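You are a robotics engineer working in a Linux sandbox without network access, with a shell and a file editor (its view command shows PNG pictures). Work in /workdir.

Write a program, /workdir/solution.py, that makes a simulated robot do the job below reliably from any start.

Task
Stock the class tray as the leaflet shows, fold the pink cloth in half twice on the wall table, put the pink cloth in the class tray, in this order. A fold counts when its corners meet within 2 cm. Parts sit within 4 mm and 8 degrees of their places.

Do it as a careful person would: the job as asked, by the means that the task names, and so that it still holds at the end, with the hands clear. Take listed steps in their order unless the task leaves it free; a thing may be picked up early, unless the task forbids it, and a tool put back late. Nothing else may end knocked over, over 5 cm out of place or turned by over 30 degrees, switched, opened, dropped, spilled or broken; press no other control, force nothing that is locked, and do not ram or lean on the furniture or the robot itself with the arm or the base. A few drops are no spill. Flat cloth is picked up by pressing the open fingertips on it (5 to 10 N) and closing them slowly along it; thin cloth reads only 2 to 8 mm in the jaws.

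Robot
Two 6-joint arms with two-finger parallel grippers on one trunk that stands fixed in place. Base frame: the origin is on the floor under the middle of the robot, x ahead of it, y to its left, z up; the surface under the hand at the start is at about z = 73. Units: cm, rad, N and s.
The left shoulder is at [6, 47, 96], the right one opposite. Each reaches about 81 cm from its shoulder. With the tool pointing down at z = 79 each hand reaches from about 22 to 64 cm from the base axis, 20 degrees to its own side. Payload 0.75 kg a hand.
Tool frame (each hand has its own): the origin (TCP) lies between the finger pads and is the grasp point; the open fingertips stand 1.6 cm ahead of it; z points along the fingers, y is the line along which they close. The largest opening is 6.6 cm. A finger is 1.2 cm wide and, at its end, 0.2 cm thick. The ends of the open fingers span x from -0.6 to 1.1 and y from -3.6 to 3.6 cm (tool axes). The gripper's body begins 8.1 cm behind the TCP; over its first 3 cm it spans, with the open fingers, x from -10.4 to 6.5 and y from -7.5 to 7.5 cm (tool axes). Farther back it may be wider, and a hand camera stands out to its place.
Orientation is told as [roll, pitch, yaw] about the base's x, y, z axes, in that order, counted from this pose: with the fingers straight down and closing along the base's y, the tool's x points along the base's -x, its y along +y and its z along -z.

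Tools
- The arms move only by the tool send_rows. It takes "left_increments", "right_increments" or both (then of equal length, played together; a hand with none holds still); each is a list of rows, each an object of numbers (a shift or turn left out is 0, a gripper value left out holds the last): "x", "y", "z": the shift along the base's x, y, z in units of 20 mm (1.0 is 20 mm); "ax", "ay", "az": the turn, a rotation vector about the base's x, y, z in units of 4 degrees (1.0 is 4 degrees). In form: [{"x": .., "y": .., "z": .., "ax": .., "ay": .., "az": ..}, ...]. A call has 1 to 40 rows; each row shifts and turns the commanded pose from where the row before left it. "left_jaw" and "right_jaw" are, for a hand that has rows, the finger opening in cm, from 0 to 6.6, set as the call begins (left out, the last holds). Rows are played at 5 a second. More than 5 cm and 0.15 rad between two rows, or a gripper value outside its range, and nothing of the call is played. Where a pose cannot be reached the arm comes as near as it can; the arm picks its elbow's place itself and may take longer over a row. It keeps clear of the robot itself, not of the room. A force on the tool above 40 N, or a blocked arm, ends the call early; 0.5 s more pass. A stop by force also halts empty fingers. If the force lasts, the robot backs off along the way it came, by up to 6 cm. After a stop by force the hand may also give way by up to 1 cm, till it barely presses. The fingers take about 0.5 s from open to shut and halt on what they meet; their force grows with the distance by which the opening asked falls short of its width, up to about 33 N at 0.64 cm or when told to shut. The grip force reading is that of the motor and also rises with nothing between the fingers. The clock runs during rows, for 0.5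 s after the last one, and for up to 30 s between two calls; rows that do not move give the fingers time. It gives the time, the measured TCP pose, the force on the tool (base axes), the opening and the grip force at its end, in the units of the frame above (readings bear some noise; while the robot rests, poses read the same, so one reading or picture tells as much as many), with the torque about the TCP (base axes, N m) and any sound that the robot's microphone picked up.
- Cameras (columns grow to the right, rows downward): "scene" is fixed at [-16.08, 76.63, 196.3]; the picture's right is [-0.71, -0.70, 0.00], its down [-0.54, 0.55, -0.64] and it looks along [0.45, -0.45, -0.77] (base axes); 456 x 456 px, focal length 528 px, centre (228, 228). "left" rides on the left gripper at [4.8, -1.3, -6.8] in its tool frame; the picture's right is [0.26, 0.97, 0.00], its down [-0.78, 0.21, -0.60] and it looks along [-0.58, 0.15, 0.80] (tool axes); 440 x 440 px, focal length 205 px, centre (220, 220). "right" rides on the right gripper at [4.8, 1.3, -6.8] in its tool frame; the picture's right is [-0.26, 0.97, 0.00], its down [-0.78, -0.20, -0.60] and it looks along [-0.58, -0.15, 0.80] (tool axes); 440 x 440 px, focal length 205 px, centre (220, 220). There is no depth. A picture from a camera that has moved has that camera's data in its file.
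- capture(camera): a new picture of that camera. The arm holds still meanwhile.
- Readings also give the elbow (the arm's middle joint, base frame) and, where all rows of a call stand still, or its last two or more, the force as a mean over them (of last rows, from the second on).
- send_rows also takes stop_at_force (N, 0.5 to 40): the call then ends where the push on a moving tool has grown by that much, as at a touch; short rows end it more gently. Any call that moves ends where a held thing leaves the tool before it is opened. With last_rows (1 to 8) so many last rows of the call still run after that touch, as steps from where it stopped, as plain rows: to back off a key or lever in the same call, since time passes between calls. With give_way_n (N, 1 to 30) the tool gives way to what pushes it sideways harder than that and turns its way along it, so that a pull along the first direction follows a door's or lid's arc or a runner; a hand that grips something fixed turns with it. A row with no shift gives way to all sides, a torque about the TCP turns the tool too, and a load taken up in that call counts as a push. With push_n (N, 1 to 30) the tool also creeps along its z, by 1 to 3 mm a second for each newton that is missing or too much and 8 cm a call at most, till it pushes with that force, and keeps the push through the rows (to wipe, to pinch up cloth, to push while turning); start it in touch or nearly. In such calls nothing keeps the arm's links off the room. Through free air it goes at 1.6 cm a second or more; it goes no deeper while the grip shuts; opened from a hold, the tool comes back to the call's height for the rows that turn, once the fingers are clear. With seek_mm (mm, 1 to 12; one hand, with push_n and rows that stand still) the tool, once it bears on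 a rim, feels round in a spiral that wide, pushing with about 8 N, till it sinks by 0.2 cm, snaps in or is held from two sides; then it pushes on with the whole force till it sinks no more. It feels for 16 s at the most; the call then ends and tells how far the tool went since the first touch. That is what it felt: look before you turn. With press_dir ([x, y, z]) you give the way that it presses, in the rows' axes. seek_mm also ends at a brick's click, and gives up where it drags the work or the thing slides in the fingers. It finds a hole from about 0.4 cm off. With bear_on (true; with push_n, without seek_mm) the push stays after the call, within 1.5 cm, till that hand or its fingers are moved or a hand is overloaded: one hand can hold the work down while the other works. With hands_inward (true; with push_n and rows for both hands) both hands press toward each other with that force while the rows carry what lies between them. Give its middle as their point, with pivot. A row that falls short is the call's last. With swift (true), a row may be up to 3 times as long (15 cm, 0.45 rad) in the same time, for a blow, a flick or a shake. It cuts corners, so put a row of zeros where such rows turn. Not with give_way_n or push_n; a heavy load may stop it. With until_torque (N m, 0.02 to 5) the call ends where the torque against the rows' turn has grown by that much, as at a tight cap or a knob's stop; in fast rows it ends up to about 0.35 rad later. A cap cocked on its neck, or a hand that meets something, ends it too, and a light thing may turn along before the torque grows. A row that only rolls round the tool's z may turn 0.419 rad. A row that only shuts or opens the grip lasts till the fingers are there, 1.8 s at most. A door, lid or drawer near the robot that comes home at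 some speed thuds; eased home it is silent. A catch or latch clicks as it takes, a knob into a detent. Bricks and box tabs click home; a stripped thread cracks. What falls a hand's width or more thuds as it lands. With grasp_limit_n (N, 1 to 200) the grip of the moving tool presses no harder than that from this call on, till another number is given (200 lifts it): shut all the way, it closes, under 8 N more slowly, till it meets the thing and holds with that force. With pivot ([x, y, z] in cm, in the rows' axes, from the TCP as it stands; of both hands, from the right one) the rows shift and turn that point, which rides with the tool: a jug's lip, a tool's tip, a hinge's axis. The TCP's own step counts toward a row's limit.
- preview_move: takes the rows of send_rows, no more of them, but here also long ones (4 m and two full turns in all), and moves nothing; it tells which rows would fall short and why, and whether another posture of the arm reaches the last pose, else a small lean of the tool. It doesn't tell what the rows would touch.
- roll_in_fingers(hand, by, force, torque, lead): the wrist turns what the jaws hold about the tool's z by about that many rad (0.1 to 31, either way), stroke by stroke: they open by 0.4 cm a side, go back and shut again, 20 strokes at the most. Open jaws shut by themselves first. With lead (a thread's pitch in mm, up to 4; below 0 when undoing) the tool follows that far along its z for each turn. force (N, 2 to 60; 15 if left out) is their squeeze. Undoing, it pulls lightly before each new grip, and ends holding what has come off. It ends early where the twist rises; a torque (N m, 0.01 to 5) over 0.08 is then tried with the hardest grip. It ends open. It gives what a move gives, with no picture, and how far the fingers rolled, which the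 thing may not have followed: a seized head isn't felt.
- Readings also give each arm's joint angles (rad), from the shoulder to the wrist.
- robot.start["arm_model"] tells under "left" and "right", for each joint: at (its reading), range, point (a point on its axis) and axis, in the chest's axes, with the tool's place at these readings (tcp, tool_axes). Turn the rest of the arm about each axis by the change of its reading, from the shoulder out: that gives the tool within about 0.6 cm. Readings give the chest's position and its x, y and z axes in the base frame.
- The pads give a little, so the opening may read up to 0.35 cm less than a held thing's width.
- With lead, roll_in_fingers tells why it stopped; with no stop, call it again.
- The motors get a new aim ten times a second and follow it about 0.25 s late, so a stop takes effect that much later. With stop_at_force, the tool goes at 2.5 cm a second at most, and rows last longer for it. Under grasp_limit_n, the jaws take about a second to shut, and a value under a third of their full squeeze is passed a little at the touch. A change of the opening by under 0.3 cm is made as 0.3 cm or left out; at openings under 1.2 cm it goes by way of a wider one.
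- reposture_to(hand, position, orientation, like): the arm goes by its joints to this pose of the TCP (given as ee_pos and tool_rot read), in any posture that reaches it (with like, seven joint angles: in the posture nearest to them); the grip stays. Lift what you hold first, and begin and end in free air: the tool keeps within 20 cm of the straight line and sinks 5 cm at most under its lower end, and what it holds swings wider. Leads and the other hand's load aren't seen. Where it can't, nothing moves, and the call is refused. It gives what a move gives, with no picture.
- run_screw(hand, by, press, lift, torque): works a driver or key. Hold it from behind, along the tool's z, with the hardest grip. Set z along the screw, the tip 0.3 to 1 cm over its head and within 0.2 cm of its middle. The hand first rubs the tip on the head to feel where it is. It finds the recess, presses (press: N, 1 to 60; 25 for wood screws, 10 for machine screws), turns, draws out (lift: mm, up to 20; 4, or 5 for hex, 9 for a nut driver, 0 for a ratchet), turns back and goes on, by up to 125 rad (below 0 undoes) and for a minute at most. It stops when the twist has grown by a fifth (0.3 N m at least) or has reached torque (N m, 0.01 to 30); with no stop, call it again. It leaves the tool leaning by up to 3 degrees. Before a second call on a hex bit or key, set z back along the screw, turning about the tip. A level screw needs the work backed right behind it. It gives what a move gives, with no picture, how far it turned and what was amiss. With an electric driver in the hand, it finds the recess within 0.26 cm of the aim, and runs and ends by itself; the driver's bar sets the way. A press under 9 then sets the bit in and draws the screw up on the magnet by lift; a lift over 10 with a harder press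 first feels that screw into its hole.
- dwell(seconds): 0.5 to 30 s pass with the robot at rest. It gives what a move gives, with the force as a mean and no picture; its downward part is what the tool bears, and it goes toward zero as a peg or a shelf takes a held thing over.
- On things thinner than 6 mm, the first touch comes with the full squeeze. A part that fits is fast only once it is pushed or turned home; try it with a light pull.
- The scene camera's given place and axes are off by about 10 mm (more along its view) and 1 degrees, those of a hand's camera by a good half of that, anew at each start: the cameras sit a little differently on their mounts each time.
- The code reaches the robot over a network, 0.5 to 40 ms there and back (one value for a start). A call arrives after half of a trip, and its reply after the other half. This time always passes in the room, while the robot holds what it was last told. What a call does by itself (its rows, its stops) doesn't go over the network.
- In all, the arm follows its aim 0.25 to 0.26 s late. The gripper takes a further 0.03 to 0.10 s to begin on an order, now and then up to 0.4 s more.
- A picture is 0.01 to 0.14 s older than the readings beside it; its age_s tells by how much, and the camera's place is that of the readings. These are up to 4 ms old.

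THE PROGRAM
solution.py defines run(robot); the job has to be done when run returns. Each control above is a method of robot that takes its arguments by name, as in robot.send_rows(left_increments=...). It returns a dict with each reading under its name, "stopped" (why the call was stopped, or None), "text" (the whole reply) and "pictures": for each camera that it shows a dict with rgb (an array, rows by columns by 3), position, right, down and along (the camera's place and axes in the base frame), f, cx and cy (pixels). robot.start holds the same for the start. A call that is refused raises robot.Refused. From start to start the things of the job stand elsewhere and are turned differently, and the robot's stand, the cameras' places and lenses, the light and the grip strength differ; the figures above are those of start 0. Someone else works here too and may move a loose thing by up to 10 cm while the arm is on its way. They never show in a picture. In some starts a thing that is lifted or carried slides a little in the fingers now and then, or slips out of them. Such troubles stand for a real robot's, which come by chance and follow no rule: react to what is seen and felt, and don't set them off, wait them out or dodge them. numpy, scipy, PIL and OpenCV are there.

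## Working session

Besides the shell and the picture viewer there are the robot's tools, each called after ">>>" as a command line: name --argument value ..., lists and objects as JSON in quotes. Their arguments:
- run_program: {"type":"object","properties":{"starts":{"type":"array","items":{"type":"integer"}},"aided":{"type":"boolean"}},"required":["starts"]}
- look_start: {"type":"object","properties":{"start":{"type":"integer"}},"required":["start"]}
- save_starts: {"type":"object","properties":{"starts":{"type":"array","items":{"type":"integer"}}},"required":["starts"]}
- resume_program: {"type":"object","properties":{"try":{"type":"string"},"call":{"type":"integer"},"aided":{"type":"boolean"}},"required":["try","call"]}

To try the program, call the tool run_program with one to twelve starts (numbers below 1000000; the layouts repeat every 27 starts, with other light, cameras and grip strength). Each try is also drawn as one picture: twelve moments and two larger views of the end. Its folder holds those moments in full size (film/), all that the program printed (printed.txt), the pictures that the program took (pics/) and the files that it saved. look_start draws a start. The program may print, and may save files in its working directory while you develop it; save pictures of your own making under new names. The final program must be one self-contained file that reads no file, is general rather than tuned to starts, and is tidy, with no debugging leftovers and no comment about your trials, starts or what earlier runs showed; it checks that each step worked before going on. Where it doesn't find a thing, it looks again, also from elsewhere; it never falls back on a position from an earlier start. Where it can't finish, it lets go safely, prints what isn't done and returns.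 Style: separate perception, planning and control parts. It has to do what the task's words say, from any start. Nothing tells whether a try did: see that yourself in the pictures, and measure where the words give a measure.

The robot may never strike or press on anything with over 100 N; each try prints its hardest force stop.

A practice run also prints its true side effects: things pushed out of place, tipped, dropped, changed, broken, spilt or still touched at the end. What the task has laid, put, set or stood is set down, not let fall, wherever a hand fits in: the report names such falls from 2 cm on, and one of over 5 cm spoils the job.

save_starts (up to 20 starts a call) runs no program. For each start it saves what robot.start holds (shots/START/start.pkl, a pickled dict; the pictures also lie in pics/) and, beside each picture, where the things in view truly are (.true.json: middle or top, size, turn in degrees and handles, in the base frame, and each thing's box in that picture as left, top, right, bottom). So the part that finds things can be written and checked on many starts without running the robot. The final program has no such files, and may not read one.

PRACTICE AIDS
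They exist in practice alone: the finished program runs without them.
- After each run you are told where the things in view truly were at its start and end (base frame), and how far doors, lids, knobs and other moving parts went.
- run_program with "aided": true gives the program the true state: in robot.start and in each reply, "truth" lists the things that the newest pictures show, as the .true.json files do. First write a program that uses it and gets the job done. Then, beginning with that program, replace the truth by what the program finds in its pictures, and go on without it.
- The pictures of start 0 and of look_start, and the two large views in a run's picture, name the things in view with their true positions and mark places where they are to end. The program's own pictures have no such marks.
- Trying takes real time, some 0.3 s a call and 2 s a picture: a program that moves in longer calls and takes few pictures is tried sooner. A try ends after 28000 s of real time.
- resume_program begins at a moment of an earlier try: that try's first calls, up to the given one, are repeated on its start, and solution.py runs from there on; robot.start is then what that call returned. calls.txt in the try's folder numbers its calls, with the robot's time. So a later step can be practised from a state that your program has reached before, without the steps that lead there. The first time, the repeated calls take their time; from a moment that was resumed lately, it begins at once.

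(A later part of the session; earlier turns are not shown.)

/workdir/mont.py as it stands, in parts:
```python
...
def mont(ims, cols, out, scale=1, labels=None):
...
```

```bash
cd /workdir && cat exp/common.py exp/fold2.py && for s in 0 1 2 4; do echo == $s; cat runs/009_start$s/out.txt; done
```

```text
import pickle,os,time
np.set_printoptions(precision=2,suppress=True,linewidth=170)
LOG=[];OUT=open('out.txt','w')
def say(*a): print(*a,file=OUT,flush=True)
class Rec:
    def __init__(s,robot): s.r=robot; s.start=robot.start; s.Refused=robot.Refused; s.last=robot.start; s.truth=robot.start.get('truth'); s.tag=''; s.n=0
    def __getattr__(s,name):
        def call(**k):
            r=getattr(s.r,name)(**k); s.n+=1
            if name=='capture':
                (c,p),=r['pictures'].items(); s.truth=r.get('truth')
                LOG.append(dict(p,cam=c,tag=s.tag,n=s.n,truth=s.truth,state={k:v for k,v in s.last.items() if k not in('pictures','truth','text')}))
            else:
                s.last=r
                if r.get('stopped'): say('STOP',s.n,r['stopped'][:200])
            return r
        return call
def save(**k): pickle.dump(dict(caps=LOG,**k),open('log.pkl','wb'))
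def lookpose(arm,x,y,z,daz=0,lean=0,roll=0):
    az=bearing(np.array([x,y,0])-arm.kinematics.shoulder)
    return Pose([x,y,z],tool_axes(az+radians(daz),radians(lean),radians(roll)))
def park(a): a.move(Pose([32,-45*a.kinematics.sign,98],tool_axes(0)),step=4)
def calibrate(robot):
    L,R=Arm(robot,'left'),Arm(robot,'right');cs=[]
    for a in(L,R): a.jump(Pose([32,-45*a.kinematics.sign,100],tool_axes(0)))
    robot.tag='cloth'
    for a in(L,R):
        s=a.kinematics.sign;P=[];T=[];Q=[]
        for x,y,z,daz,lean,roll in [(32,-14,100,0,0,-20),(36,-4,102,0,10,-55),(42,2,100,0,25,-20),(45,0,96,-35,25,35),(40,-8,90,30,10,-70),(38,-12,90,0,-10,20),(28,-20,88,0,25,0)]:
            a.move(lookpose(a,x,y*s,z,daz*s,lean,roll*s)); P.append(a.picture());T.append(a.read);Q.append(a.q)
        park(a)
        a.camera.find_mount(P,T,a.width)
        a.camera.gains=table_gains([a.camera.view(p,q,a.offsets,a.width) for p,q in zip(P,Q)])
        a.offsets,c,sp=find_offsets(a.camera,[a.camera.view(p,q,a.offsets,a.width) for p,q in zip(P,Q)]);cs.append(c)
    k=min(range(4),key=lambda k:norm(np.roll(cs[1],k,0)-cs[0]));cs[1]=np.roll(cs[1],k,0)
    w=waist_offsets([L.kinematics.shoulder,R.kinematics.shoulder],cs)
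    for i,a in enumerate((L,R)):
        a.offsets[0]=w[i]*a.kinematics.sign; cs[i]=a.kinematics.shoulder+(cs[i]-a.kinematics.shoulder)@rot_z(w[i]).T
    c=(cs[0]+cs[1])/2; m=c.mean(0)
    c=np.array([c[np.argmax((c-m)@[sx,sy,0])] for sx,sy in((-1,1),(-1,-1),(1,-1),(1,1))])
    say('offs',np.degrees(L.offsets),np.degrees(R.offsets),'corners',c[:,:2].ravel(),tcloth(robot))
    return L,R,c
def tcloth(robot):
    t=[t for t in robot.truth or [] if t['name']=='pink cloth']
    return (np.array(t[0]['own_corners']).ravel(),t[0]['top_z'],t[0]['lies_open']) if t else None
def scene(robot,tag):
    robot.tag=tag; robot.capture(camera='scene'); say(tag,robot.n,tcloth(robot))
def startno(robot):
    for i in range(31):
        s=pickle.load(open(f'/workdir/shots/{i}/start.pkl','rb'))
        if norm(np.array(s['left_ee_pos'])-robot.start['left_ee_pos'])<.3 and norm(np.array(s['right_ee_pos'])-robot.start['right_ee_pos'])<.3: return i
    return -1
def reachpose(a,p,least=0):
    az=bearing(p-a.kinematics.shoulder)
    for lean in range(least,70,2):
        P=Pose(p,tool_axes(az,radians(lean)))
        if a.kinematics.reaches(P,2): return P
def tcloth(robot):
    t=[t for t in robot.truth or [] if t['name']=='pink cloth']
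    if not t: return None
    c=np.array(t[0]['own_corners']);return ' | '.join(' '.join(map(str,p)) for p in c)+f" top {t[0]['top_z']} open {t[0]['lies_open']} spread {norm(c[:,None]-c,axis=2).max():.1f}"
TIP=np.array([0.29,0,1.6])
def tippose(p,R): return Pose(p-R@TIP,R)
def fitpose(a,p,head,least=0,roll=0,spare=1.5):
    rad=bearing(p-a.kinematics.shoulder);best=None
    for off in range(0,50,5):
        h=head+np.sign(wrap(rad-head))*min(radians(off),abs(wrap(rad-head)))
        for lean in range(least,52,3):
            Rt=tool_axes(h,radians(lean),roll)
            if all(a.kinematics.reaches(tippose(p+UP*z,Rt),spare) for z in(0,16)):
                c=off+.5*lean
                if best is None or c<best[0]: best=(c,Rt,off,lean)
                break
    if best is None: say('no pose',a.side,p);return tool_axes(rad,.8,roll)
    return best[1]
def both(arms,rows,jaw=None,**k):
    for a in arms:
        k[a.side+'_increments']=[{}]*rows
        if jaw is not None: k[a.side+'_jaw']=jaw
    r=arms[0].robot.send_rows(**k)
    for a in arms:a.take(r)
def glide(arms,goals,step=1.5):
    n=max(max(2,ceil(a.pose.gap(g)[0]/step),ceil(a.pose.gap(g)[1]/.08)) for a,g in zip(arms,goals))
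    return move_together(arms,[[a.pose.toward(g,s) for s in np.arange(1,n+1)/n] for a,g in zip(arms,goals)])
def pinch(arms,poses,w,force=6):
    robot=arms[0].robot
    for a,P in zip(arms,poses): a.move(P.shifted(UP*2),jaw=w);a.move(P.shifted(UP*.5),step=1)
    both(arms,3,push_n=force,press_dir=[0,0,-1]);say('pressed',[(a.pose.p-P.p,a.force[2]) for a,P in zip(arms,poses)])
    both(arms,10,0,push_n=force,press_dir=[0,0,-1],grasp_limit_n=6);both(arms,2,0,grasp_limit_n=200)
    say('shut',[(a.pose.p-P.p,a.width,a.reply[a.side+'_gripper_force']) for a,P in zip(arms,poses)])
    for a in arms:a.look()
    glide(arms,[a.pose.shifted(UP*3) for a in arms],1)
    for a in arms:a.guess_aim()
    say('lift',[(a.width,a.reply[a.side+'_gripper_force']) for a in arms])
def lay(arms,length,end,way,posefn,drag=3):
    "end: final tip points"
    robot=arms[0].robot
    glide(arms,[a.pose.shifted(UP*(73+length+1.5-a.pose(TIP)[2])) for a in arms]);scene(robot,'hang')
    for a in arms:a.look()
    top=[e-way*(length+drag)+UP*(length+.5) for e in end];low=[e+UP*1.0 for e in end]
    A=[posefn(a,p) for a,p in zip(arms,top)];B=[posefn(a,p) for a,p in zip(arms,low)]
    glide(arms,[tippose(p,Ra) for p,Ra in zip(top,A)]);both(arms,4)
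    paths=[]
    for e,Ra,Rb in zip(end,A,B):
        path=[]
        for s in np.linspace(0,1,25)[1:]:
            d=s*(length+drag);z=np.interp(d,[0,1.5,4.5,length+drag],[length+.5,length-1.2,length-2.8,1.0])
            path.append(tippose(e-way*(length+drag-d)+UP*z,Pose(e,Ra).toward(Pose(e,Rb),s).R))
        paths.append(path)
    move_together(arms,[p[:10] for p in paths]);scene(robot,'half')
    for a in arms:a.look()
    move_together(arms,[p[10:] for p in paths]);scene(robot,'down');say([(a.pose.p-p[-1].p,a.width) for a,p in zip(arms,paths)])
    both(arms,3,2.0)
    glide(arms,[a.pose.shifted(way*1.0+UP*2) for a in arms],1);glide(arms,[a.pose.shifted(UP*8) for a in arms],2);scene(robot,'laid')
def run(robot):
    robot=Rec(robot);no=startno(robot);say(no)
    L,R,c=calibrate(robot);arms=(L,R)
    NL,NR,FR,FL=c;yaw=bearing(FL+FR-NL-NR);ex=heading(yaw);ey=np.cross(UP,ex);w={0:3,1:3,2:4,4:2.4}[no]
    poses=[]
    for a,s in((L,1),(R,-1)):
        g=((NL+FL)/2 if s>0 else (NR+FR)/2)-s*ey*2
        Rt=fitpose(a,g,yaw-s*pi/2)
        a.move(tippose(g+UP*16,Rt));robot.tag='hover';q=find_cloth([a.look()],yaw)
        g2=g if q is None else ((q[2]+q[3])/2 if s>0 else (q[0]+q[1])/2)-s*ey*2;say('mid',g,g2-g,tcloth(robot))
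        poses.append(tippose(g2,Rt))
    pinch(arms,poses,w)
    tb=[t for t in robot.start['truth'] if t['name']=='wall table'][0]['top']
    span=norm((L.pose(TIP)-R.pose(TIP))[:2])-.2;y0=c[:,1].mean();skew=radians(10);ex=heading(skew);ey=np.cross(UP,ex)
    mid=np.array([tb[0]-22.85+4.5+13.85,y0,73.1])
    lay(arms,13.85,[mid+ey*span/2,mid-ey*span/2],ex,lambda a,p:fitpose(a,p,skew+a.kinematics.sign*pi/2))
    park(R);L.move(lookpose(L,mid[0]-6,y0+3,92,0,0,45),jaw=6.6);robot.tag='strip'
    q=find_cloth([L.look()],skew);say('strip',q[:,:2].ravel(),norm(q-np.roll(q,1,0),axis=1))
    yaw=bearing(q[1]+q[2]-q[0]-q[3]);ex=heading(yaw);ey=np.cross(UP,ex)
    far=(q[1]+q[2])/2-ex*1.8;near=(q[0]+q[3])/2+ex*1.8
    fn=lambda a,p:fitpose(a,p,yaw) if a is L else fitpose(a,p,yaw,45)
    poses=[tippose(far,fn(L,far)),tippose(near,fn(R,near))]
    L.move(poses[0].shifted(UP*5));R.move(poses[1].shifted(UP*12-ey*15),poses[1].shifted(UP*5),jaw=6.6);robot.tag='tandem';R.look();L.look()
    pinch(arms,poses,w+.5)
    span=norm((L.pose(TIP)-R.pose(TIP))[:2])-.2;mid=(far+near)/2-ey*12
    lay(arms,16.65,[mid+ex*span/2,mid-ex*span/2],-ey,fn)
    L.move(L.pose.shifted([0,20,5]));park(L)
    R.move(lookpose(R,mid[0]-3,mid[1]+3,90,0,10,-45),jaw=6.6);robot.tag='square'
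    q=find_cloth([R.look()],yaw);say('square',q[:,:2].ravel(),norm(q-np.roll(q,1,0),axis=1))
    yaw=bearing(q[1]+q[2]-q[0]-q[3]);ex=heading(yaw);ey=np.cross(UP,ex)
    g=(q[0]+q[1])/2+ey*(w/2+1.3);P=tippose(g,fitpose(R,g,yaw));R.move(P.shifted(UP*6))
    pinch([R],[P],w+1)
    tr=[t for t in robot.start['truth'] if t['name']=='class tray' and 'top' in t][0];ty=radians(tr['yaw']+90);way=-np.cross(UP,heading(ty))
    lay([R],14,[np.array(tr['top'])+way*7],way,lambda a,p:fitpose(a,p,ty))
    R.move(lookpose(R,tr['top'][0]-3,tr['top'][1],90,0,0,-20),jaw=6.6);robot.tag='tray';R.look()
    save()
== 0
0
offs [-0.43 -0.14  0.    1.54  0.5   3.94] [-0.22  0.12 -0.42  0.66  0.89  0.75] corners [ 35.28  19.23  34.9  -13.83  62.63 -13.88  63.2   18.61] 35.4 19.5 73.1 | 35.0 -13.7 73.1 | 62.6 -13.5 73.1 | 63.2 18.7 73.1 top 74.1 open 0.98 spread 43.0
mid [49.21 16.92 73.12] [0.05 0.03 0.  ] 35.4 19.5 73.1 | 35.0 -13.7 73.1 | 62.6 -13.5 73.1 | 63.2 18.7 73.1 top 74.1 open 0.98 spread 43.0
mid [ 48.79 -11.86  73.12] [-0.12  0.13  0.  ] 35.4 19.5 73.1 | 35.0 -13.7 73.1 | 62.6 -13.5 73.1 | 63.2 18.7 73.1 top 74.1 open 0.98 spread 43.0
pressed [(array([ 0.35, -0.07,  0.05]), np.float64(5.8)), (array([-0.12,  0.17, -0.04]), np.float64(8.7))]
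shut [(array([ 0.67, -0.32,  0.05]), 0.0, 3.6), (array([ 0.11,  0.24, -0.06]), 0.19, 15.9)]
lift [(0.0, 3.8), (0.19, 15.7)]
hang 48 36.7 12.3 73.1 | 47.9 -17.2 77.4 | 48.0 -17.4 77.7 | 64.3 8.7 73.1 top 90.1 open 0.61 spread 32.1
half 54 38.0 12.7 73.1 | 36.5 -17.4 74.3 | 37.7 -20.3 76.3 | 61.3 -2.6 73.1 top 84.0 open 0.62 spread 33.2
down 58 37.8 12.0 73.1 | 43.2 -17.1 75.7 | 46.0 -19.8 76.2 | 62.3 -1.3 73.1 top 76.2 open 0.52 spread 33.0
[(array([-0.24,  0.28, -0.11]), 0.0), (array([0.02, 0.1 , 0.6 ]), 0.19)]
laid 62 37.8 12.0 73.1 | 43.1 -17.0 75.7 | 46.0 -19.8 76.3 | 62.3 -1.3 73.1 top 76.3 open 0.53 spread 33.0
== 1
1
offs [ 0.87 -0.13  0.18 -1.83  0.55  0.48] [ 0.71  0.39 -0.51 -1.16  0.44 -4.97] corners [ 36.51  19.65  38.07 -13.78  65.63 -12.11  64.18  20.26] 36.9 19.6 73.1 | 38.5 -13.7 73.1 | 66.3 -11.8 73.4 | 64.8 20.3 73.1 top 74.1 open 1.0 spread 43.0
mid [50.43 17.96 73.12] [ 0.12 -0.04  0.  ] 36.9 19.6 73.1 | 38.5 -13.7 73.1 | 66.3 -11.8 73.4 | 64.8 20.3 73.1 top 74.1 open 1.0 spread 43.0
mid [ 51.77 -10.95  73.12] [0.02 0.3  0.  ] 36.9 19.6 73.1 | 38.5 -13.7 73.1 | 66.3 -11.8 73.4 | 64.8 20.3 73.1 top 74.1 open 1.0 spread 43.0
pressed [(array([0.2 , 0.07, 0.1 ]), np.float64(8.7)), (array([-0.01,  0.12,  0.04]), np.float64(9.2))]
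shut [(array([ 0.43, -0.1 ,  0.12]), 0.17, 33.0), (array([0.13, 0.2 , 0.01]), 0.0, 7.1)]
lift [(0.17, 32.9), (0.0, 6.7)]
hang 48 52.6 22.4 76.2 | 38.1 -5.6 73.1 | 65.8 -5.0 73.1 | 51.9 20.7 75.6 top 89.1 open 0.57 spread 31.7
half 54 32.8 20.2 73.1 | 39.1 -7.5 73.1 | 59.8 9.8 73.1 | 32.8 17.1 73.1 top 82.9 open 0.54 spread 28.9
down 58 39.2 24.2 73.1 | 39.2 -7.5 73.1 | 61.2 8.8 73.1 | 38.2 20.2 73.1 top 77.4 open 0.56 spread 31.7
[(array([-0.34,  0.19, -0.18]), 0.17), (array([0.06, 0.27, 0.31]), 0.0)]
laid 62 39.0 24.4 73.1 | 39.2 -7.5 73.1 | 61.2 8.8 73.1 | 37.8 20.3 73.1 top 77.3 open 0.57 spread 31.9
== 2
2
offs [ 0.52  0.28 -0.52 -2.22  1.46  0.  ] [ 0.99  0.41 -0.41 -0.8  -2.05  1.84] corners [35.61 25.97 34.03 -7.18 61.59 -8.17 63.48 24.17] 35.8 25.7 73.1 | 33.9 -7.5 73.1 | 61.6 -8.4 73.1 | 63.6 23.6 73.1 top 74.1 open 1.0 spread 43.0
mid [49.45 23.07 73.12] [ 0.07 -0.09  0.  ] 35.8 25.7 73.1 | 33.9 -7.5 73.1 | 61.6 -8.4 73.1 | 63.6 23.6 73.1 top 74.1 open 1.0 spread 43.0
mid [47.91 -5.68 73.12] [0.07 0.09 0.  ] 35.8 25.7 73.1 | 33.9 -7.5 73.1 | 61.6 -8.4 73.1 | 63.6 23.6 73.1 top 74.1 open 1.0 spread 43.0
pressed [(array([-0.02, -0.01,  0.02]), np.float64(11.9)), (array([-0.11,  0.11, -0.06]), np.float64(8.8))]
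shut [(array([ 0.17, -0.09,  0.02]), 0.19, 33.2), (array([ 0.17,  0.34, -0.06]), 0.31, 3.6)]
lift [(0.19, 33.3), (0.19, 33.1)]
hang 48 50.4 25.4 76.0 | 48.6 -7.9 75.9 | 49.1 -7.9 76.2 | 52.0 24.6 76.1 top 89.7 open 0.14 spread 33.3
half 54 33.0 22.4 73.1 | 38.5 -11.1 73.1 | 39.4 -10.8 73.1 | 33.5 21.9 73.1 top 83.7 open 0.3 spread 33.9
down 58 36.9 22.8 73.1 | 43.0 -10.5 73.2 | 43.8 -10.3 73.1 | 37.5 22.3 73.1 top 76.5 open 0.48 spread 33.9
[(array([-0.07, -0.09,  0.25]), 0.17), (array([-0.05,  0.02,  0.4 ]), 0.19)]
laid 62 36.9 22.8 73.1 | 42.0 -10.8 73.2 | 43.0 -10.6 73.1 | 37.5 22.3 73.1 top 74.4 open 0.51 spread 34.0
strip [ 41.26 -10.87  55.31  -7.8   50.69  24.88  36.62  23.11] [34.29 14.38 33.   14.17]
pressed [(array([-0.02, -0.04,  0.19]), np.float64(6.3)), (array([-0.02,  0.28,  0.44]), np.float64(9.0))]
shut [(array([ 0.24, -0.26,  0.15]), 0.22, 32.9), (array([0.37, 0.67, 0.43]), 0.19, 33.1)]
lift [(0.22, 33.1), (0.17, 32.7)]
hang 81 41.0 7.3 75.4 | 41.1 5.5 75.3 | 46.2 4.7 73.1 | 51.0 9.2 73.1 top 92.7 open 0.11 spread 10.8
half 87 40.7 11.6 73.1 | 40.2 10.7 73.1 | 46.7 8.2 73.1 | 52.7 14.1 73.2 top 86.1 open 0.18 spread 13.0
down 91 40.6 11.5 73.1 | 40.2 10.7 73.1 | 46.7 8.2 73.1 | 52.7 14.1 73.2 top 85.6 open 0.18 spread 13.0
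[(array([-1.47, 10.68, 10.38]), 0.22), (array([-1.86, 10.37,  9.46]), 0.17)]
laid 95 39.7 12.0 73.1 | 40.3 10.7 73.1 | 47.0 8.3 73.0 | 53.0 14.0 73.2 top 77.2 open 0.27 spread 13.4
== 4
4
offs [-1.09 -0.22  0.12  2.47  1.27 -1.96] [ 0.23  0.25 -0.51 -0.45  1.03  1.35] corners [34.15 24.7  33.83 -8.54 61.49 -8.5  62.09 23.97] 34.5 24.7 73.1 | 34.1 -8.5 73.1 | 61.8 -8.3 73.1 | 62.3 23.9 73.1 top 74.1 open 0.98 spread 43.0
mid [48.09 22.33 73.12] [0.06 0.   0.  ] 34.5 24.7 73.1 | 34.1 -8.5 73.1 | 61.8 -8.3 73.1 | 62.3 23.9 73.1 top 74.1 open 0.98 spread 43.0
mid [47.69 -6.52 73.12] [-0.08  0.06  0.  ] 34.5 24.7 73.1 | 34.1 -8.5 73.1 | 61.8 -8.3 73.1 | 62.3 23.9 73.1 top 74.1 open 0.98 spread 43.0
pressed [(array([0.15, 0.01, 0.03]), np.float64(11.7)), (array([0.18, 0.24, 0.06]), np.float64(6.1))]
shut [(array([0.16, 0.01, 0.02]), 0.0, 2.1), (array([0.44, 0.65, 0.05]), 0.0, 1.2)]
STOP 46 stopped in row 3 (left hand): the held thing left the tool; the commanded pose is now the measured one
lift [(0.0, 0.0), (0.0, 0.0)]
hang 48 35.3 25.0 73.1 | 35.6 -8.9 73.1 | 62.6 -8.1 73.1 | 62.8 24.2 73.1 top 73.9 open 0.98 spread 42.9
half 54 35.3 25.0 73.1 | 35.6 -8.9 73.1 | 62.6 -8.1 73.1 | 62.8 24.2 73.1 top 73.9 open 0.98 spread 42.9
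down 58 35.1 24.5 73.1 | 37.3 -9.4 73.1 | 64.5 -6.7 73.1 | 62.9 24.7 73.1 top 74.4 open 0.98 spread 42.9
[(array([-0.06, -0.11, -0.94]), 0.0), (array([-0.16,  0.04, -0.56]), 0.0)]
laid 62 36.1 24.7 73.1 | 37.7 -9.3 73.1 | 65.1 -7.5 73.1 | 63.9 25.0 73.1 top 73.6 open 1.0 spread 43.3
strip [37.2  -9.28 64.99 -7.57 63.49 25.32 35.69 24.69] [34.01 27.84 32.93 27.8 ]
pressed [(array([ 0.18, -0.6 ,  0.5 ]), np.float64(11.5)), (array([-0.11,  0.14,  0.44]), np.float64(10.0))]
shut [(array([ 0.29, -0.64,  0.48]), 0.0, 25.5), (array([-0.08,  0.03,  0.45]), 0.31, 7.9)]
lift [(0.0, 25.8), (0.23, 5.7)]
hang 81 36.4 4.5 75.5 | 37.5 11.4 76.9 | 47.5 -6.9 73.1 | 51.0 22.6 73.1 top 91.4 open 0.45 spread 29.7
no pose right [37.69 15.42 90.27]
no pose left [63.18 -3.18 74.12]
half 87 37.4 6.9 74.5 | 37.8 12.1 74.1 | 41.8 -2.7 73.1 | 51.0 22.6 73.1 top 84.4 open 0.38 spread 26.9
down 91 37.1 5.9 73.1 | 38.3 10.9 73.9 | 41.8 -2.8 73.1 | 50.9 22.6 73.1 top 76.9 open 0.39 spread 27.0
[(array([-0.24,  2.87,  2.51]), 0.0), (array([0.09, 2.33, 2.22]), 0.2)]
laid 95 37.1 5.9 73.2 | 38.2 10.9 73.8 | 41.8 -2.8 73.1 | 50.9 22.6 73.1 top 76.8 open 0.4 spread 27.0
```

```bash
cd /workdir && cat mont.py && ls runs/009_start2/pics runs/009_start2 && cat src/b_view.py src/c_cloth.py
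```

```text
import sys, cv2, numpy as np
def mont(ims, cols, out, scale=1, labels=None):
    ims=[cv2.resize(i,None,fx=scale,fy=scale,interpolation=cv2.INTER_CUBIC) if scale!=1 else i.copy() for i in ims]
    h=max(i.shape[0] for i in ims); w=max(i.shape[1] for i in ims)
    rows=(len(ims)+cols-1)//cols
    M=np.zeros((rows*h,cols*w,3),np.uint8)
    for k,i in enumerate(ims):
        if labels: cv2.putText(i,str(labels[k]),(3,16),0,0.55,(0,255,255),2)
        M[(k//cols)*h:(k//cols)*h+i.shape[0],(k%cols)*w:(k%cols)*w+i.shape[1]]=i
    cv2.imwrite(out,M)
runs/009_start2:
calls.txt
film
film.png
out.txt
pics
printed.txt
solution.py

runs/009_start2/pics:
000_left.json
000_left.png
000_right.json
000_right.png
000_scene.json
000_scene.png
005_left.json
005_left.png
007_left.json
007_left.png
009_left.json
009_left.png
012_left.json
012_left.png
014_left.json
014_left.png
017_left.json
017_left.png
019_left.json
019_left.png
023_right.json
023_right.png
025_right.json
025_right.png
027_right.json
027_right.png
030_right.json
030_right.png
032_right.json
032_right.png
035_right.json
035_right.png
037_right.json
037_right.png
041_left.json
041_left.png
043_right.json
043_right.png
053_left.json
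053_left.png
054_right.json
054_right.png
057_scene.json
057_scene.png
058_left.json
058_left.png
059_right.json
059_right.png
064_scene.json
064_scene.png
065_left.json
065_left.png
066_right.json
066_right.png
068_scene.json
068_scene.png
072_scene.json
072_scene.png
076_left.json
076_left.png
080_right.json
080_right.png
081_left.json
081_left.png
091_left.json
091_left.png
092_right.json
092_right.png
096_scene.json
096_scene.png
097_left.json
097_left.png
098_right.json
098_right.png
103_scene.json
103_scene.png
104_left.json
104_left.png
105_right.json
105_right.png
107_scene.json
107_scene.png
111_scene.json
111_scene.png
115_right.json
115_right.png
# ======================================================================================
# Perception: pictures, edges and the hand cameras
# ======================================================================================

class View:
    """A picture with the camera's pose (axes: right, down, along) and the pixels that can be used."""

    def __init__(self, picture, gains=1.0):
        self.rgb = cv2.GaussianBlur(picture["rgb"].astype(np.float32), (0, 0), 0.7) * np.float32(gains)
        self.camera = Pose(picture["position"], np.c_[picture["right"], picture["down"], picture["along"]])
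        self.f = picture["f"]
        self.centre = np.array([picture["cx"], picture["cy"]]) - 0.5
        self.free = np.zeros(self.rgb.shape[:2], np.uint8)
        self.free[3:-3, 3:-3] = 1
        self.q = self.tool = None

    def project(self, points):
        local = self.camera.local(points)
        return local[..., :2] / np.maximum(local[..., 2:], 0.05) * self.f + self.centre

    def rays(self, pixels):
        flat = (np.asarray(pixels, float) - self.centre) / self.f
        return np.concatenate([flat, np.ones_like(flat[..., :1])], -1) @ self.camera.R.T

    def on_level(self, pixels, z):
        rays = self.rays(pixels)
        return self.camera.p + rays * ((z - self.camera.p[2]) / np.minimum(rays[..., 2:], -0.02))

    def sample(self, pixels, image=None, method=cv2.INTER_LINEAR):
        image = self.rgb if image is None else image
        grid = np.clip(pixels, -9, 999).astype(np.float32)
        if grid.size == 0:
            return np.zeros(grid.shape[:-1] + image.shape[2:], image.dtype)
        values = cv2.remap(image, grid.reshape(-1, grid.shape[-2], 2), None, method, borderMode=cv2.BORDER_REPLICATE)
        return values.reshape(grid.shape[:-1] + image.shape[2:])

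    def sees(self, pixels):
        return self.sample(pixels, self.free, cv2.INTER_NEAREST) > 0

    def normals(self, points, tangents, toward):
        """Pixels of edge points and the edges' normals in the picture, on the side of `toward`."""
        pixels = self.project(points)
        along = unit(self.project(points + 0.01 * tangents) - pixels)
        normals = np.c_[-along[:, 1], along[:, 0]]
        side = ((self.project(points + 0.01 * toward) - pixels) * normals).sum(1, keepdims=True)
        return pixels, np.where(side < 0, -normals, normals)

    def profiles(self, pixels, normals, reach, image=None):
        """The picture along each normal, at half-pixel steps from -reach - 1 to reach + 1."""
        steps = np.arange(-reach - 1, reach + 1.01, 0.5)
        line = pixels[:, None] + normals[:, None] * steps[:, None]
        beside = (normals[:, ::-1] * [-1, 1])[:, None]
        return sum(self.sample(line + k * beside, image) for k in (-1, 0, 1)) / 3

    def slopes(self, points, normals):
        """How many pixels each point moves along its normal for each cm that it shifts."""
        local = self.camera.local(points)
        depth = np.maximum(local[:, 2:], 0.5)
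        inward = -(normals * local[:, :2]).sum(1, keepdims=True) / depth
        return np.c_[normals, inward] * self.f / depth @ self.camera.R.T


def rises(profiles):
    return profiles[:, 2:] - profiles[:, :-2]


def peaks(scores, spread=None):
    """Offset (pixels) and height of the peak in each row of scores; `spread` favours near ones."""
    steps = (np.arange(scores.shape[1]) - (scores.shape[1] - 1) / 2) / 2
    weighted = scores if spread is None else scores * np.exp(-0.5 * (steps / spread) ** 2)
    best = np.argmax(weighted[:, 1:-1], 1) + 1
    before, at, after = (scores[np.arange(len(best)), best + k] for k in (-1, 0, 1))
    between = np.clip(0.5 * (before - after) / np.minimum(before - 2 * at + after, -1e-6), -1, 1)
    return steps[best] + 0.5 * between, at


def robust_step(slopes, misses, weights, scale, stiffness, pull):
    """The parameter step that explains the misses, with outliers damped and a spring toward `pull`."""
    step, spring = np.zeros(slopes.shape[1]), np.diag(np.square(stiffness))
    for width in (4 * scale, 2 * scale, scale, scale):
        w = weights / (1 + ((misses - slopes @ step) / width) ** 2)
        step = np.linalg.solve(slopes.T @ (slopes * w[:, None]) + spring, slopes.T @ (w * misses) + spring @ pull)
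    return step


def chroma(rgb):
    """Log ratios of red and of blue to green; they change little with the light's strength."""
    logs = np.log(rgb + np.float32(6))
    return logs[..., 0] - logs[..., 1], logs[..., 2] - logs[..., 1]


class HandCamera:
    """Knows where one hand's camera truly sits, from the sight of its own fingers."""

    FAR_EDGE, NEAR_EDGE = np.array([-0.352, 0.094, -1.0]), np.array([0.21, 0.413, -1.0])

    def __init__(self, kinematics):
        self.kinematics = kinematics
        self.told = self.mount = None
        self.gains = np.ones(3)

    @staticmethod
    def tip_corners(side, width):
        return (np.array([-0.192, side * (width / 2 + 0.01), 1.615]),
                np.array([0.775, side * (width / 2 + 0.01), 1.605]),
                np.array([0.775, side * (width / 2 + 0.236), 1.605]))

    def finger_edges(self, width):
        edges = []
        for side in (1, -1):
            far, inner, outer = self.tip_corners(side, width)
            far_edge, near_edge = self.FAR_EDGE * [1, side, 1], self.NEAR_EDGE * [1, side, 1]
            edges += [(far + t * far_edge, far_edge, [-1, 0, 0]) for t in np.linspace(0.3, 4.5, 12)]
            edges += [(outer + t * near_edge, near_edge, [1, 0, 0]) for t in np.linspace(0.3, 2.0, 8)]
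            edges += [(far + t * (inner - far), inner - far, [0, 0, 1]) for t in np.linspace(0.25, 0.75, 4)]
        return [np.array(column, float) for column in zip(*edges)]

    def find_mount(self, pictures, tools, width):
        """Fit the mount to the outline of the open fingers in pictures taken at the read tool poses."""
        views = [View(picture) for picture in pictures]
        mounts = [tool.inverse() @ view.camera for tool, view in zip(tools, views)]
        self.told = Pose(np.mean([m.p for m in mounts], 0), Rotation.from_matrix([m.R for m in mounts]).mean().as_matrix())
        view = views[0]
        brightness = np.median([v.rgb.mean(2) for v in views], 0).astype(np.float32)
        points, tangents, outward = self.finger_edges(width)
        error = np.zeros(6)
        for reach in (30, 30, 20, 12, 7, 4, 2, 2):
            view.camera = Pose(self.told.p + error[:3], rot(error[3:]) @ self.told.R)
            pixels, normals = view.normals(points, tangents, outward)
            misses, strength = peaks(rises(view.profiles(pixels, normals, reach, brightness)))
            slopes = -view.slopes(points, normals)
            slopes = np.c_[slopes, np.cross(points - view.camera.p, slopes)]
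            weights = np.clip((strength - 5) / 15, 0, 1) * view.sees(pixels)
            error += robust_step(slopes, misses, weights, max(0.3, reach / 3), [0.5] * 3 + [60] * 3, -error)
        self.mount = Pose(self.told.p + error[:3], rot(error[3:]) @ self.told.R)
        return np.median(abs(misses)) < 0.6

    def view(self, picture, q, offsets, width):
        view = View(picture, self.gains)
        view.q = self.kinematics.inverse(view.camera @ self.told.inverse(), q)
        self.place(view, offsets)
        hidden = np.zeros_like(view.free)
        for side in (1, -1):
            far, inner, outer = self.tip_corners(side, width)
            flip = np.array([1, side, 1])
            bulge = outer + flip * np.array([[0.9, 1.8, -4.2], [1.3, 3.6, -4.6], [1.2, 5.5, -5.5], [-1.5, 5.5, -8.0]])
            outline = np.vstack([far, inner, outer, far + 9.5 * flip * self.FAR_EDGE, inner + [1.0, 0, -5.0], bulge])
            cv2.fillConvexPoly(hidden, cv2.convexHull(view.project(view.tool(outline)).astype(np.int32)), 1)
        view.free &= 1 - cv2.dilate(hidden, np.ones((7, 7), np.uint8))
        return view

    def place(self, view, offsets):
        view.tool = self.kinematics.forward(view.q + offsets)
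        view.camera = view.tool @ self.mount


# ======================================================================================
# Perception: the cloth, and the arms' joint offsets from its edges
# ======================================================================================

CLOTH_Z = TABLE_Z + 0.12


def cloth_mask(view, least=1500):
    red, blue = chroma(view.rgb)
    pink = (red > 0.28) & (red < 1.15) & (blue > 0.02) & (blue < red * 0.85) & (view.rgb[..., 0] > 55)
    mask = cv2.morphologyEx(pink.astype(np.uint8), cv2.MORPH_OPEN, np.ones((3, 3)))
    _, labels, stats, _ = cv2.connectedComponentsWithStats(mask)
    return (mask & (stats[:, cv2.CC_STAT_AREA] >= least)[labels]).astype(np.uint8)


def cloth_outline(view):
    """Pixels on the cloth's outline, with the outward normals."""
    pixels, normals = [np.zeros((0, 2))], [np.zeros((0, 2))]
    for contour in cv2.findContours(cloth_mask(view), cv2.RETR_EXTERNAL, cv2.CHAIN_APPROX_NONE)[0]:
        line = contour[:, 0].astype(float)
        along = unit(np.roll(line, -5, 0) - np.roll(line, 5, 0))
        pixels.append(line[::4])
        normals.append((along[:, ::-1] * [-1, 1])[::4])
    pixels, normals = np.vstack(pixels), np.vstack(normals)
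    seen = view.sees(pixels) & view.sees(pixels + 4 * normals)
    pixels, normals = pixels[seen], normals[seen]
    if not len(pixels):
        return pixels, normals
    profiles = view.profiles(pixels, normals, 3)
    offsets, strength = peaks(rises(profiles[..., 1] - profiles[..., 0]))
    clean = (strength > 5) & (profiles[:, -1].mean(1) > 0.4 * profiles[:, 0].mean(1))
    return (pixels + normals * offsets[:, None])[clean], normals[clean]


def table_gains(views):
    """Colour gains that make the table top round the cloth neutral."""
    colours = []
    for view in views:
        pixels, normals = cloth_outline(view)
        colours.append(view.sample(pixels + 5 * normals))
    colours = np.vstack(colours)
    return 1 / np.median(colours / colours.mean(1, keepdims=True), 0)


def find_offsets(camera, views):
    """The joint offsets that make the open cloth's four edges agree in all views, and its corners."""
    outlines = [cloth_outline(view) for view in views]
    points = [view.on_level(pixels, CLOTH_Z) for view, (pixels, _) in zip(views, outlines)]
    tangents = [unit(view.on_level(pixels + normals[:, ::-1] * [-1, 1], CLOTH_Z) - p)
                for view, (pixels, normals), p in zip(views, outlines, points)]
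    facing = np.concatenate([np.arctan2(t[:, 0], -t[:, 1]) for t in tangents])
    if len(facing) < 200:
        raise Trouble("the cloth is not in sight")
    yaw = np.angle(np.exp(4j * facing).sum()) / 4
    sides = np.round((facing - yaw) / (pi / 2)).astype(int) % 4
    usable = np.cos(4 * (facing - yaw)) > 0.3
    if min(np.bincount(sides[usable], minlength=4)) < 10:
        raise Trouble("an edge of the cloth is not in sight")
    points = np.vstack(points)
    middle = np.median(points, 0)
    ranges = np.concatenate([norm(v.on_level(o[0], CLOTH_Z) - v.camera.p, axis=1) for v, o in zip(views, outlines)])
    angles = yaw + np.arange(4) * pi / 2
    spans = [np.median((points[usable & (sides == k)] - middle) @ heading(angles[k])) for k in range(4)]

    def misses(x):
        for view in views:
            camera.place(view, x[:6])
        flat = np.vstack([view.on_level(pixels, CLOTH_Z) for view, (pixels, _) in zip(views, outlines)]) - middle
        across = flat[:, 0] * np.cos(x[6:10])[sides] + flat[:, 1] * np.sin(x[6:10])[sides] - x[10:][sides]
        return (across * views[0].f / ranges)[usable]

    x = np.r_[np.zeros(6), angles, spans]
    stiffness = np.r_[200, 60, 60, 60, 60, 20, np.full(4, 1.0), np.full(4, 0.01)]
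    start = x.copy()
    for scale in (12, 6, 3, 1.5, 0.8, 0.8):
        now = misses(x)
        slopes = np.stack([(misses(x + 1e-4 * e) - now) / 1e-4 for e in np.eye(14)], 1)
        x += robust_step(slopes, -now, np.ones(len(now)), scale, stiffness, start - x)
    spread = np.median(abs(misses(x)))
    lines = np.c_[np.cos(x[6:10]), np.sin(x[6:10])]
    corners = [np.r_[np.linalg.solve(lines[[k - 1, k]], x[10:][[k - 1, k]]), 0] + middle for k in range(4)]
    return x[:6], np.array(corners), spread


def waist_offsets(shoulders, corners):
    """The turn of each arm about its waist that makes both see the cloth in the same place."""
    swing = [np.cross(UP, c - shoulder)[:, :2].ravel() for shoulder, c in zip(shoulders, corners)]
    apart = (corners[1] - corners[0])[:, :2].ravel()
    return np.linalg.lstsq(np.c_[swing[0], -swing[1]], apart, rcond=None)[0]


def edge_points(views):
    """Points on the cloth's outline on the table, with their outward directions."""
    points, facing = [], []
    for view in views:
        pixels, normals = cloth_outline(view)
        flat = view.on_level(pixels, CLOTH_Z)
        along = unit(view.on_level(pixels + normals[:, ::-1] * [-1, 1], CLOTH_Z) - flat)
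        points.append(flat)
        facing.append(np.cross(UP, along))
    return np.vstack(points), np.vstack(facing)


def find_cloth(views, yaw):
    """The corners of the cloth as it lies, anticlockwise from the near right one of a cloth turned by `yaw`."""
    points, facing = edge_points(views)
    if len(points) < 30:
        return None
    angles = np.arctan2(facing[:, 1], facing[:, 0])
    yaw += np.angle(np.exp(4j * (angles - yaw)).sum()) / 4
    middle = np.median(points, 0)
    lines = []
    for k in (2, 3, 0, 1):
        normal = heading(yaw + k * pi / 2)
        along = np.cross(UP, normal)
        side = points[facing @ normal > 0.87] - middle
        if len(side) < 6:
            return None
        level = np.median(side @ normal)
        shift, slope = robust_step(np.c_[np.ones(len(side)), side @ along], side @ normal - level,
                                   np.ones(len(side)), 0.15, [0.01, 3.0], np.zeros(2))
        lines.append(np.r_[(normal - slope * along)[:2], level + shift])
    lines = np.array(lines)
    return np.array([middle + np.r_[np.linalg.solve(lines[[k, (k + 1) % 4], :2], lines[[k, (k + 1) % 4], 2]), 0]
                     for k in range(4)])
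```

```bash
cd /workdir && cat > mp.py <<'E'
import sys,glob,cv2,os
from mont import mont
d=sys.argv[1];lo=int(sys.argv[2]);hi=int(sys.argv[3]);cols=int(sys.argv[4]) if len(sys.argv)>4 else 4;sc=float(sys.argv[5]) if len(sys.argv)>5 else 1
flt=sys.argv[6] if len(sys.argv)>6 else ''
fs=[f for f in sorted(glob.glob(f'runs/{d}/pics/*{flt}*.png'),key=lambda f:int(os.path.basename(f).split('_')[0])) if lo<=int(os.path.basename(f).split('_')[0])<=hi]
mont([cv2.imread(f) for f in fs],cols,'v/m.png',sc,[os.path.basename(f)[:-4] for f in fs]);print(len(fs))
E
python mp.py 009_start2 53 115 5 0.85
```

```text
24
```

View /workdir/v/m.png

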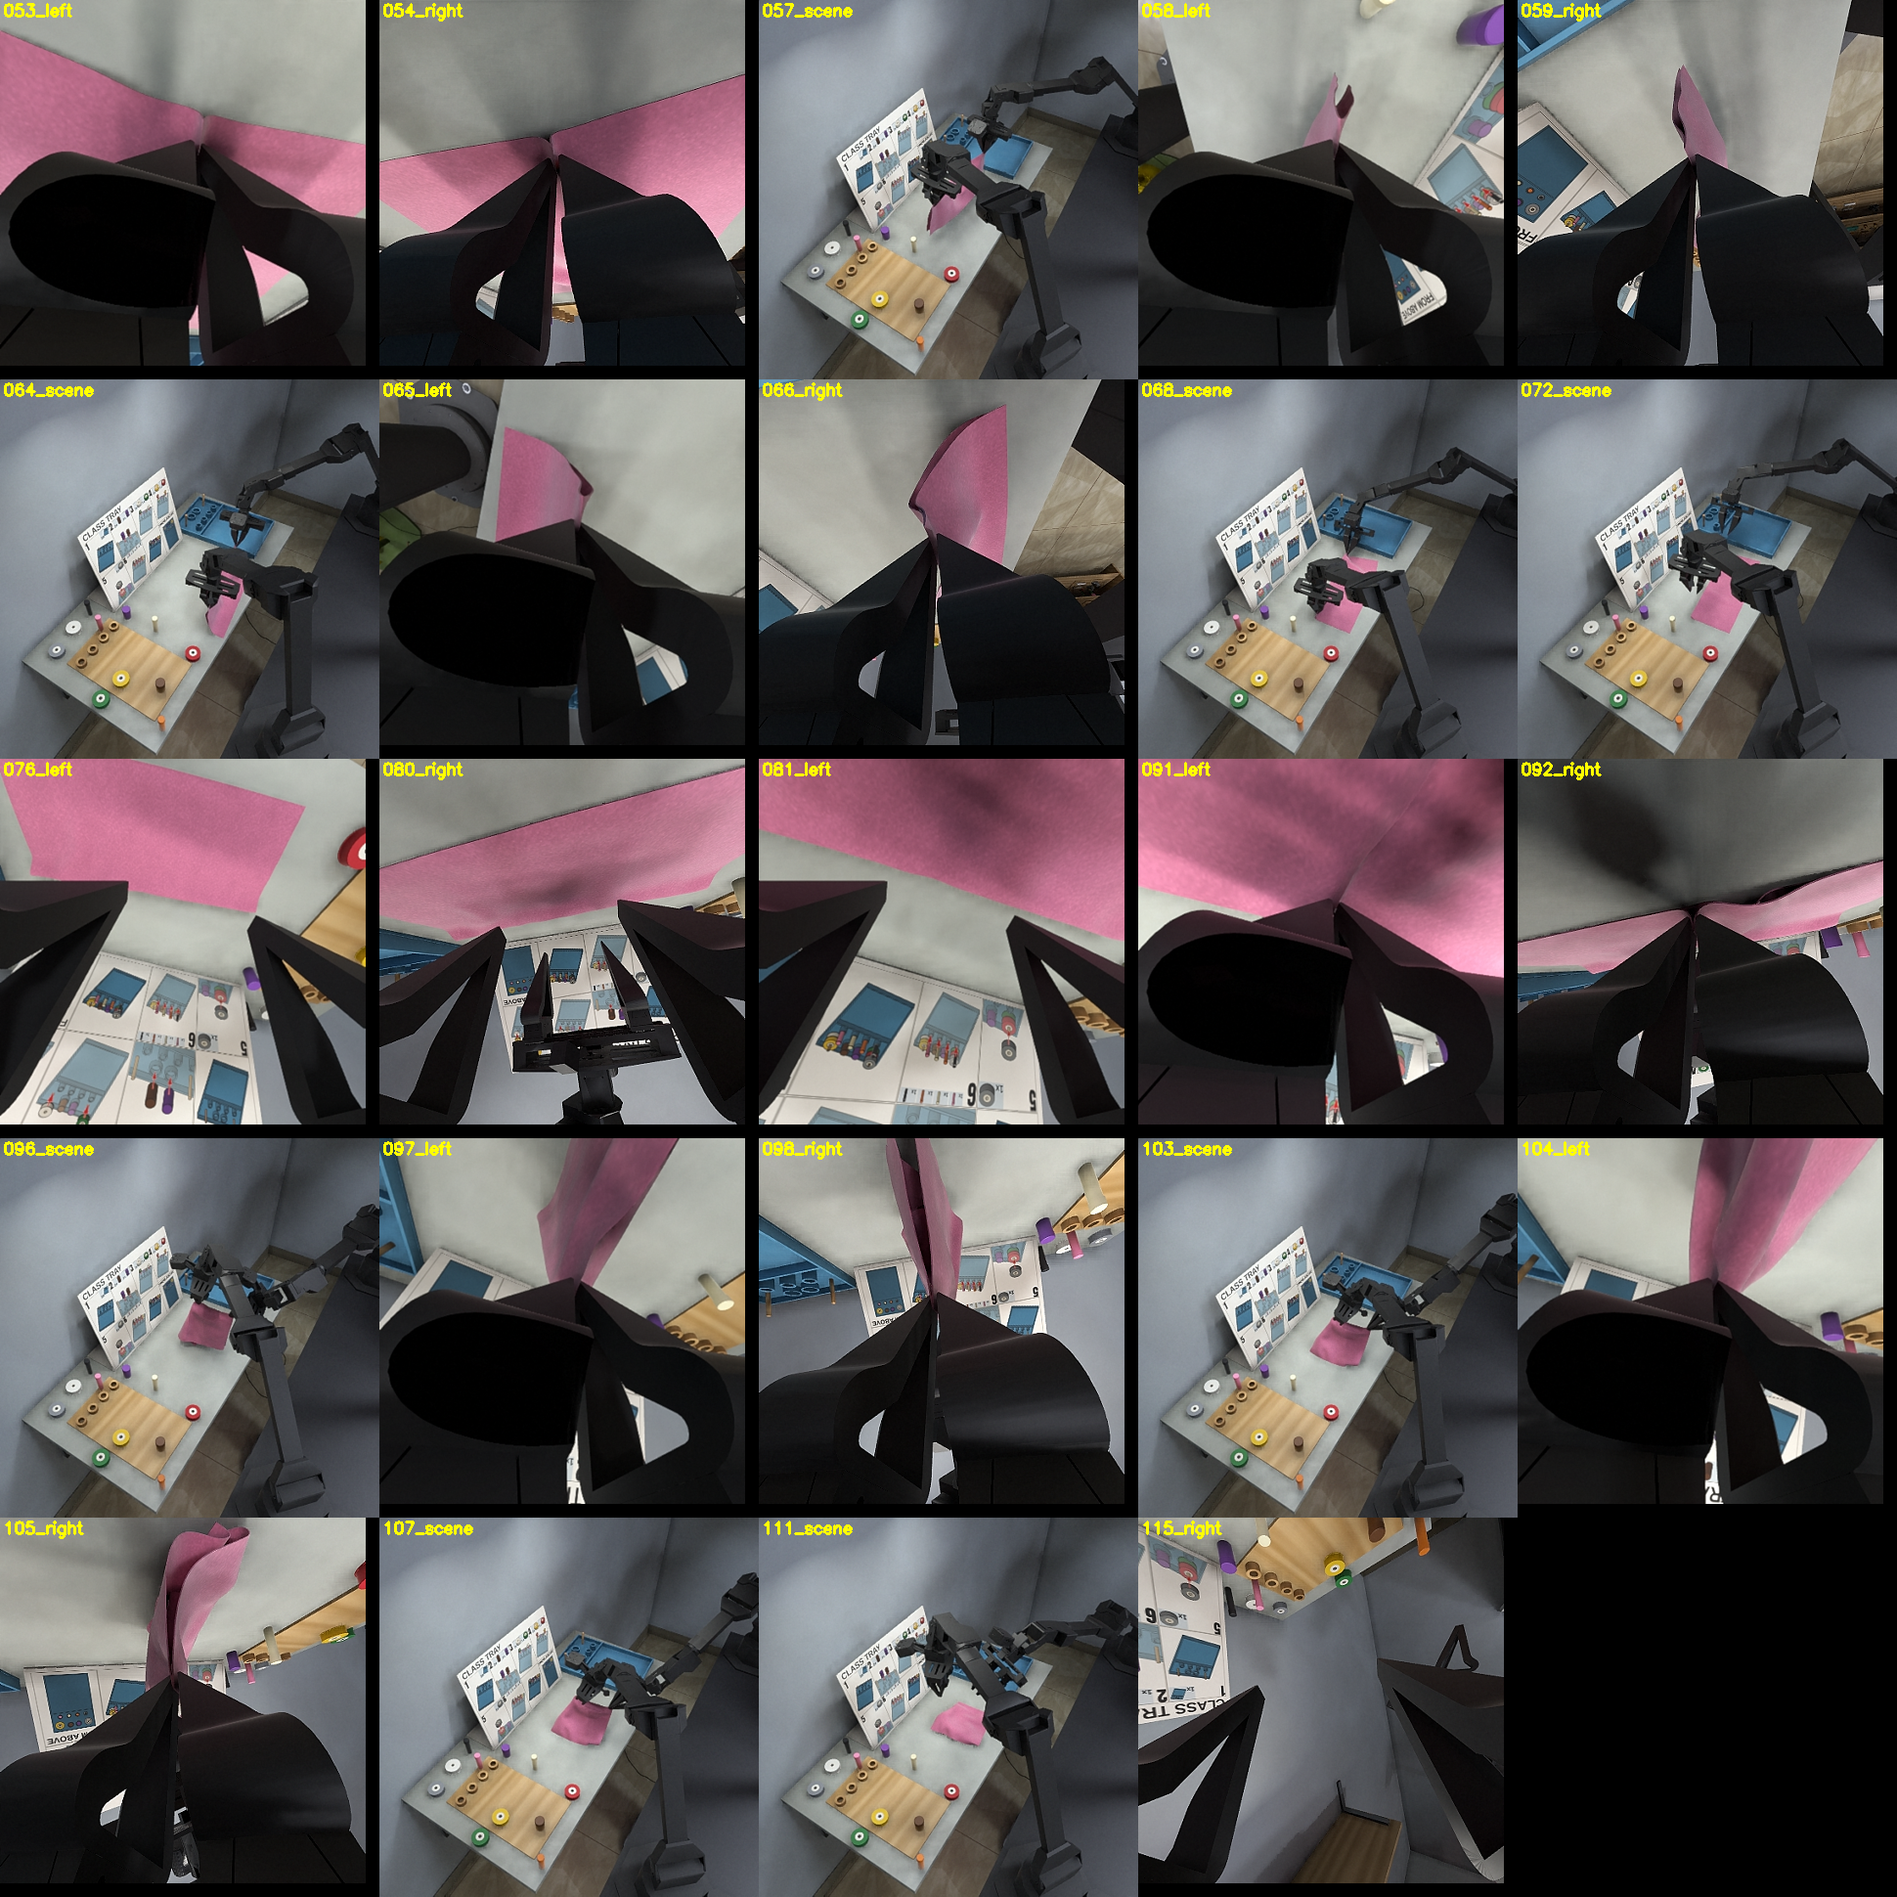

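```bash
cd /workdir && sed -n 68,112p runs/009_start2/calls.txt | cut -c1-230; python mp.py 009_start0 53 59 5 1; cp v/m.png v/m0.png;  python mp.py 009_start4 53 59 5 1; cp v/m.png v/m4.png; python mp.py 009_start1 53 59 5 1; python -c "
import cv2,numpy as np
a=[cv2.imread(f'v/{n}.png')[:,:912] for n in('m0','m','m4')]
cv2.imwrite('v/m.png',np.vstack(a))"
```

```text
68 92.8 s capture
69 92.8 s capture
70 93.9 s send_rows
71 95.0 s send_rows
72 96.2 s send_rows
73 97.3 s send_rows
74 98.4 s send_rows
75 104.1 s send_rows
76 105.5 s send_rows
77 105.6 s capture
78 105.6 s capture
79 107.0 s send_rows
80 110.0 s send_rows
81 110.0 s capture
82 110.1 s capture
83 110.1 s capture
84 112.4 s send_rows
85 113.7 s send_rows
86 116.4 s send_rows
87 116.4 s capture
88 116.4 s capture
89 116.4 s capture
90 117.1 s send_rows
91 117.1 s capture
92 119.1 s send_rows
93 120.8 s send_rows
94 122.2 s send_rows
95 122.2 s capture
96 124.6 s send_rows
97 126.5 s send_rows
98 127.7 s send_rows
99 127.7 s capture
5
5
5
```

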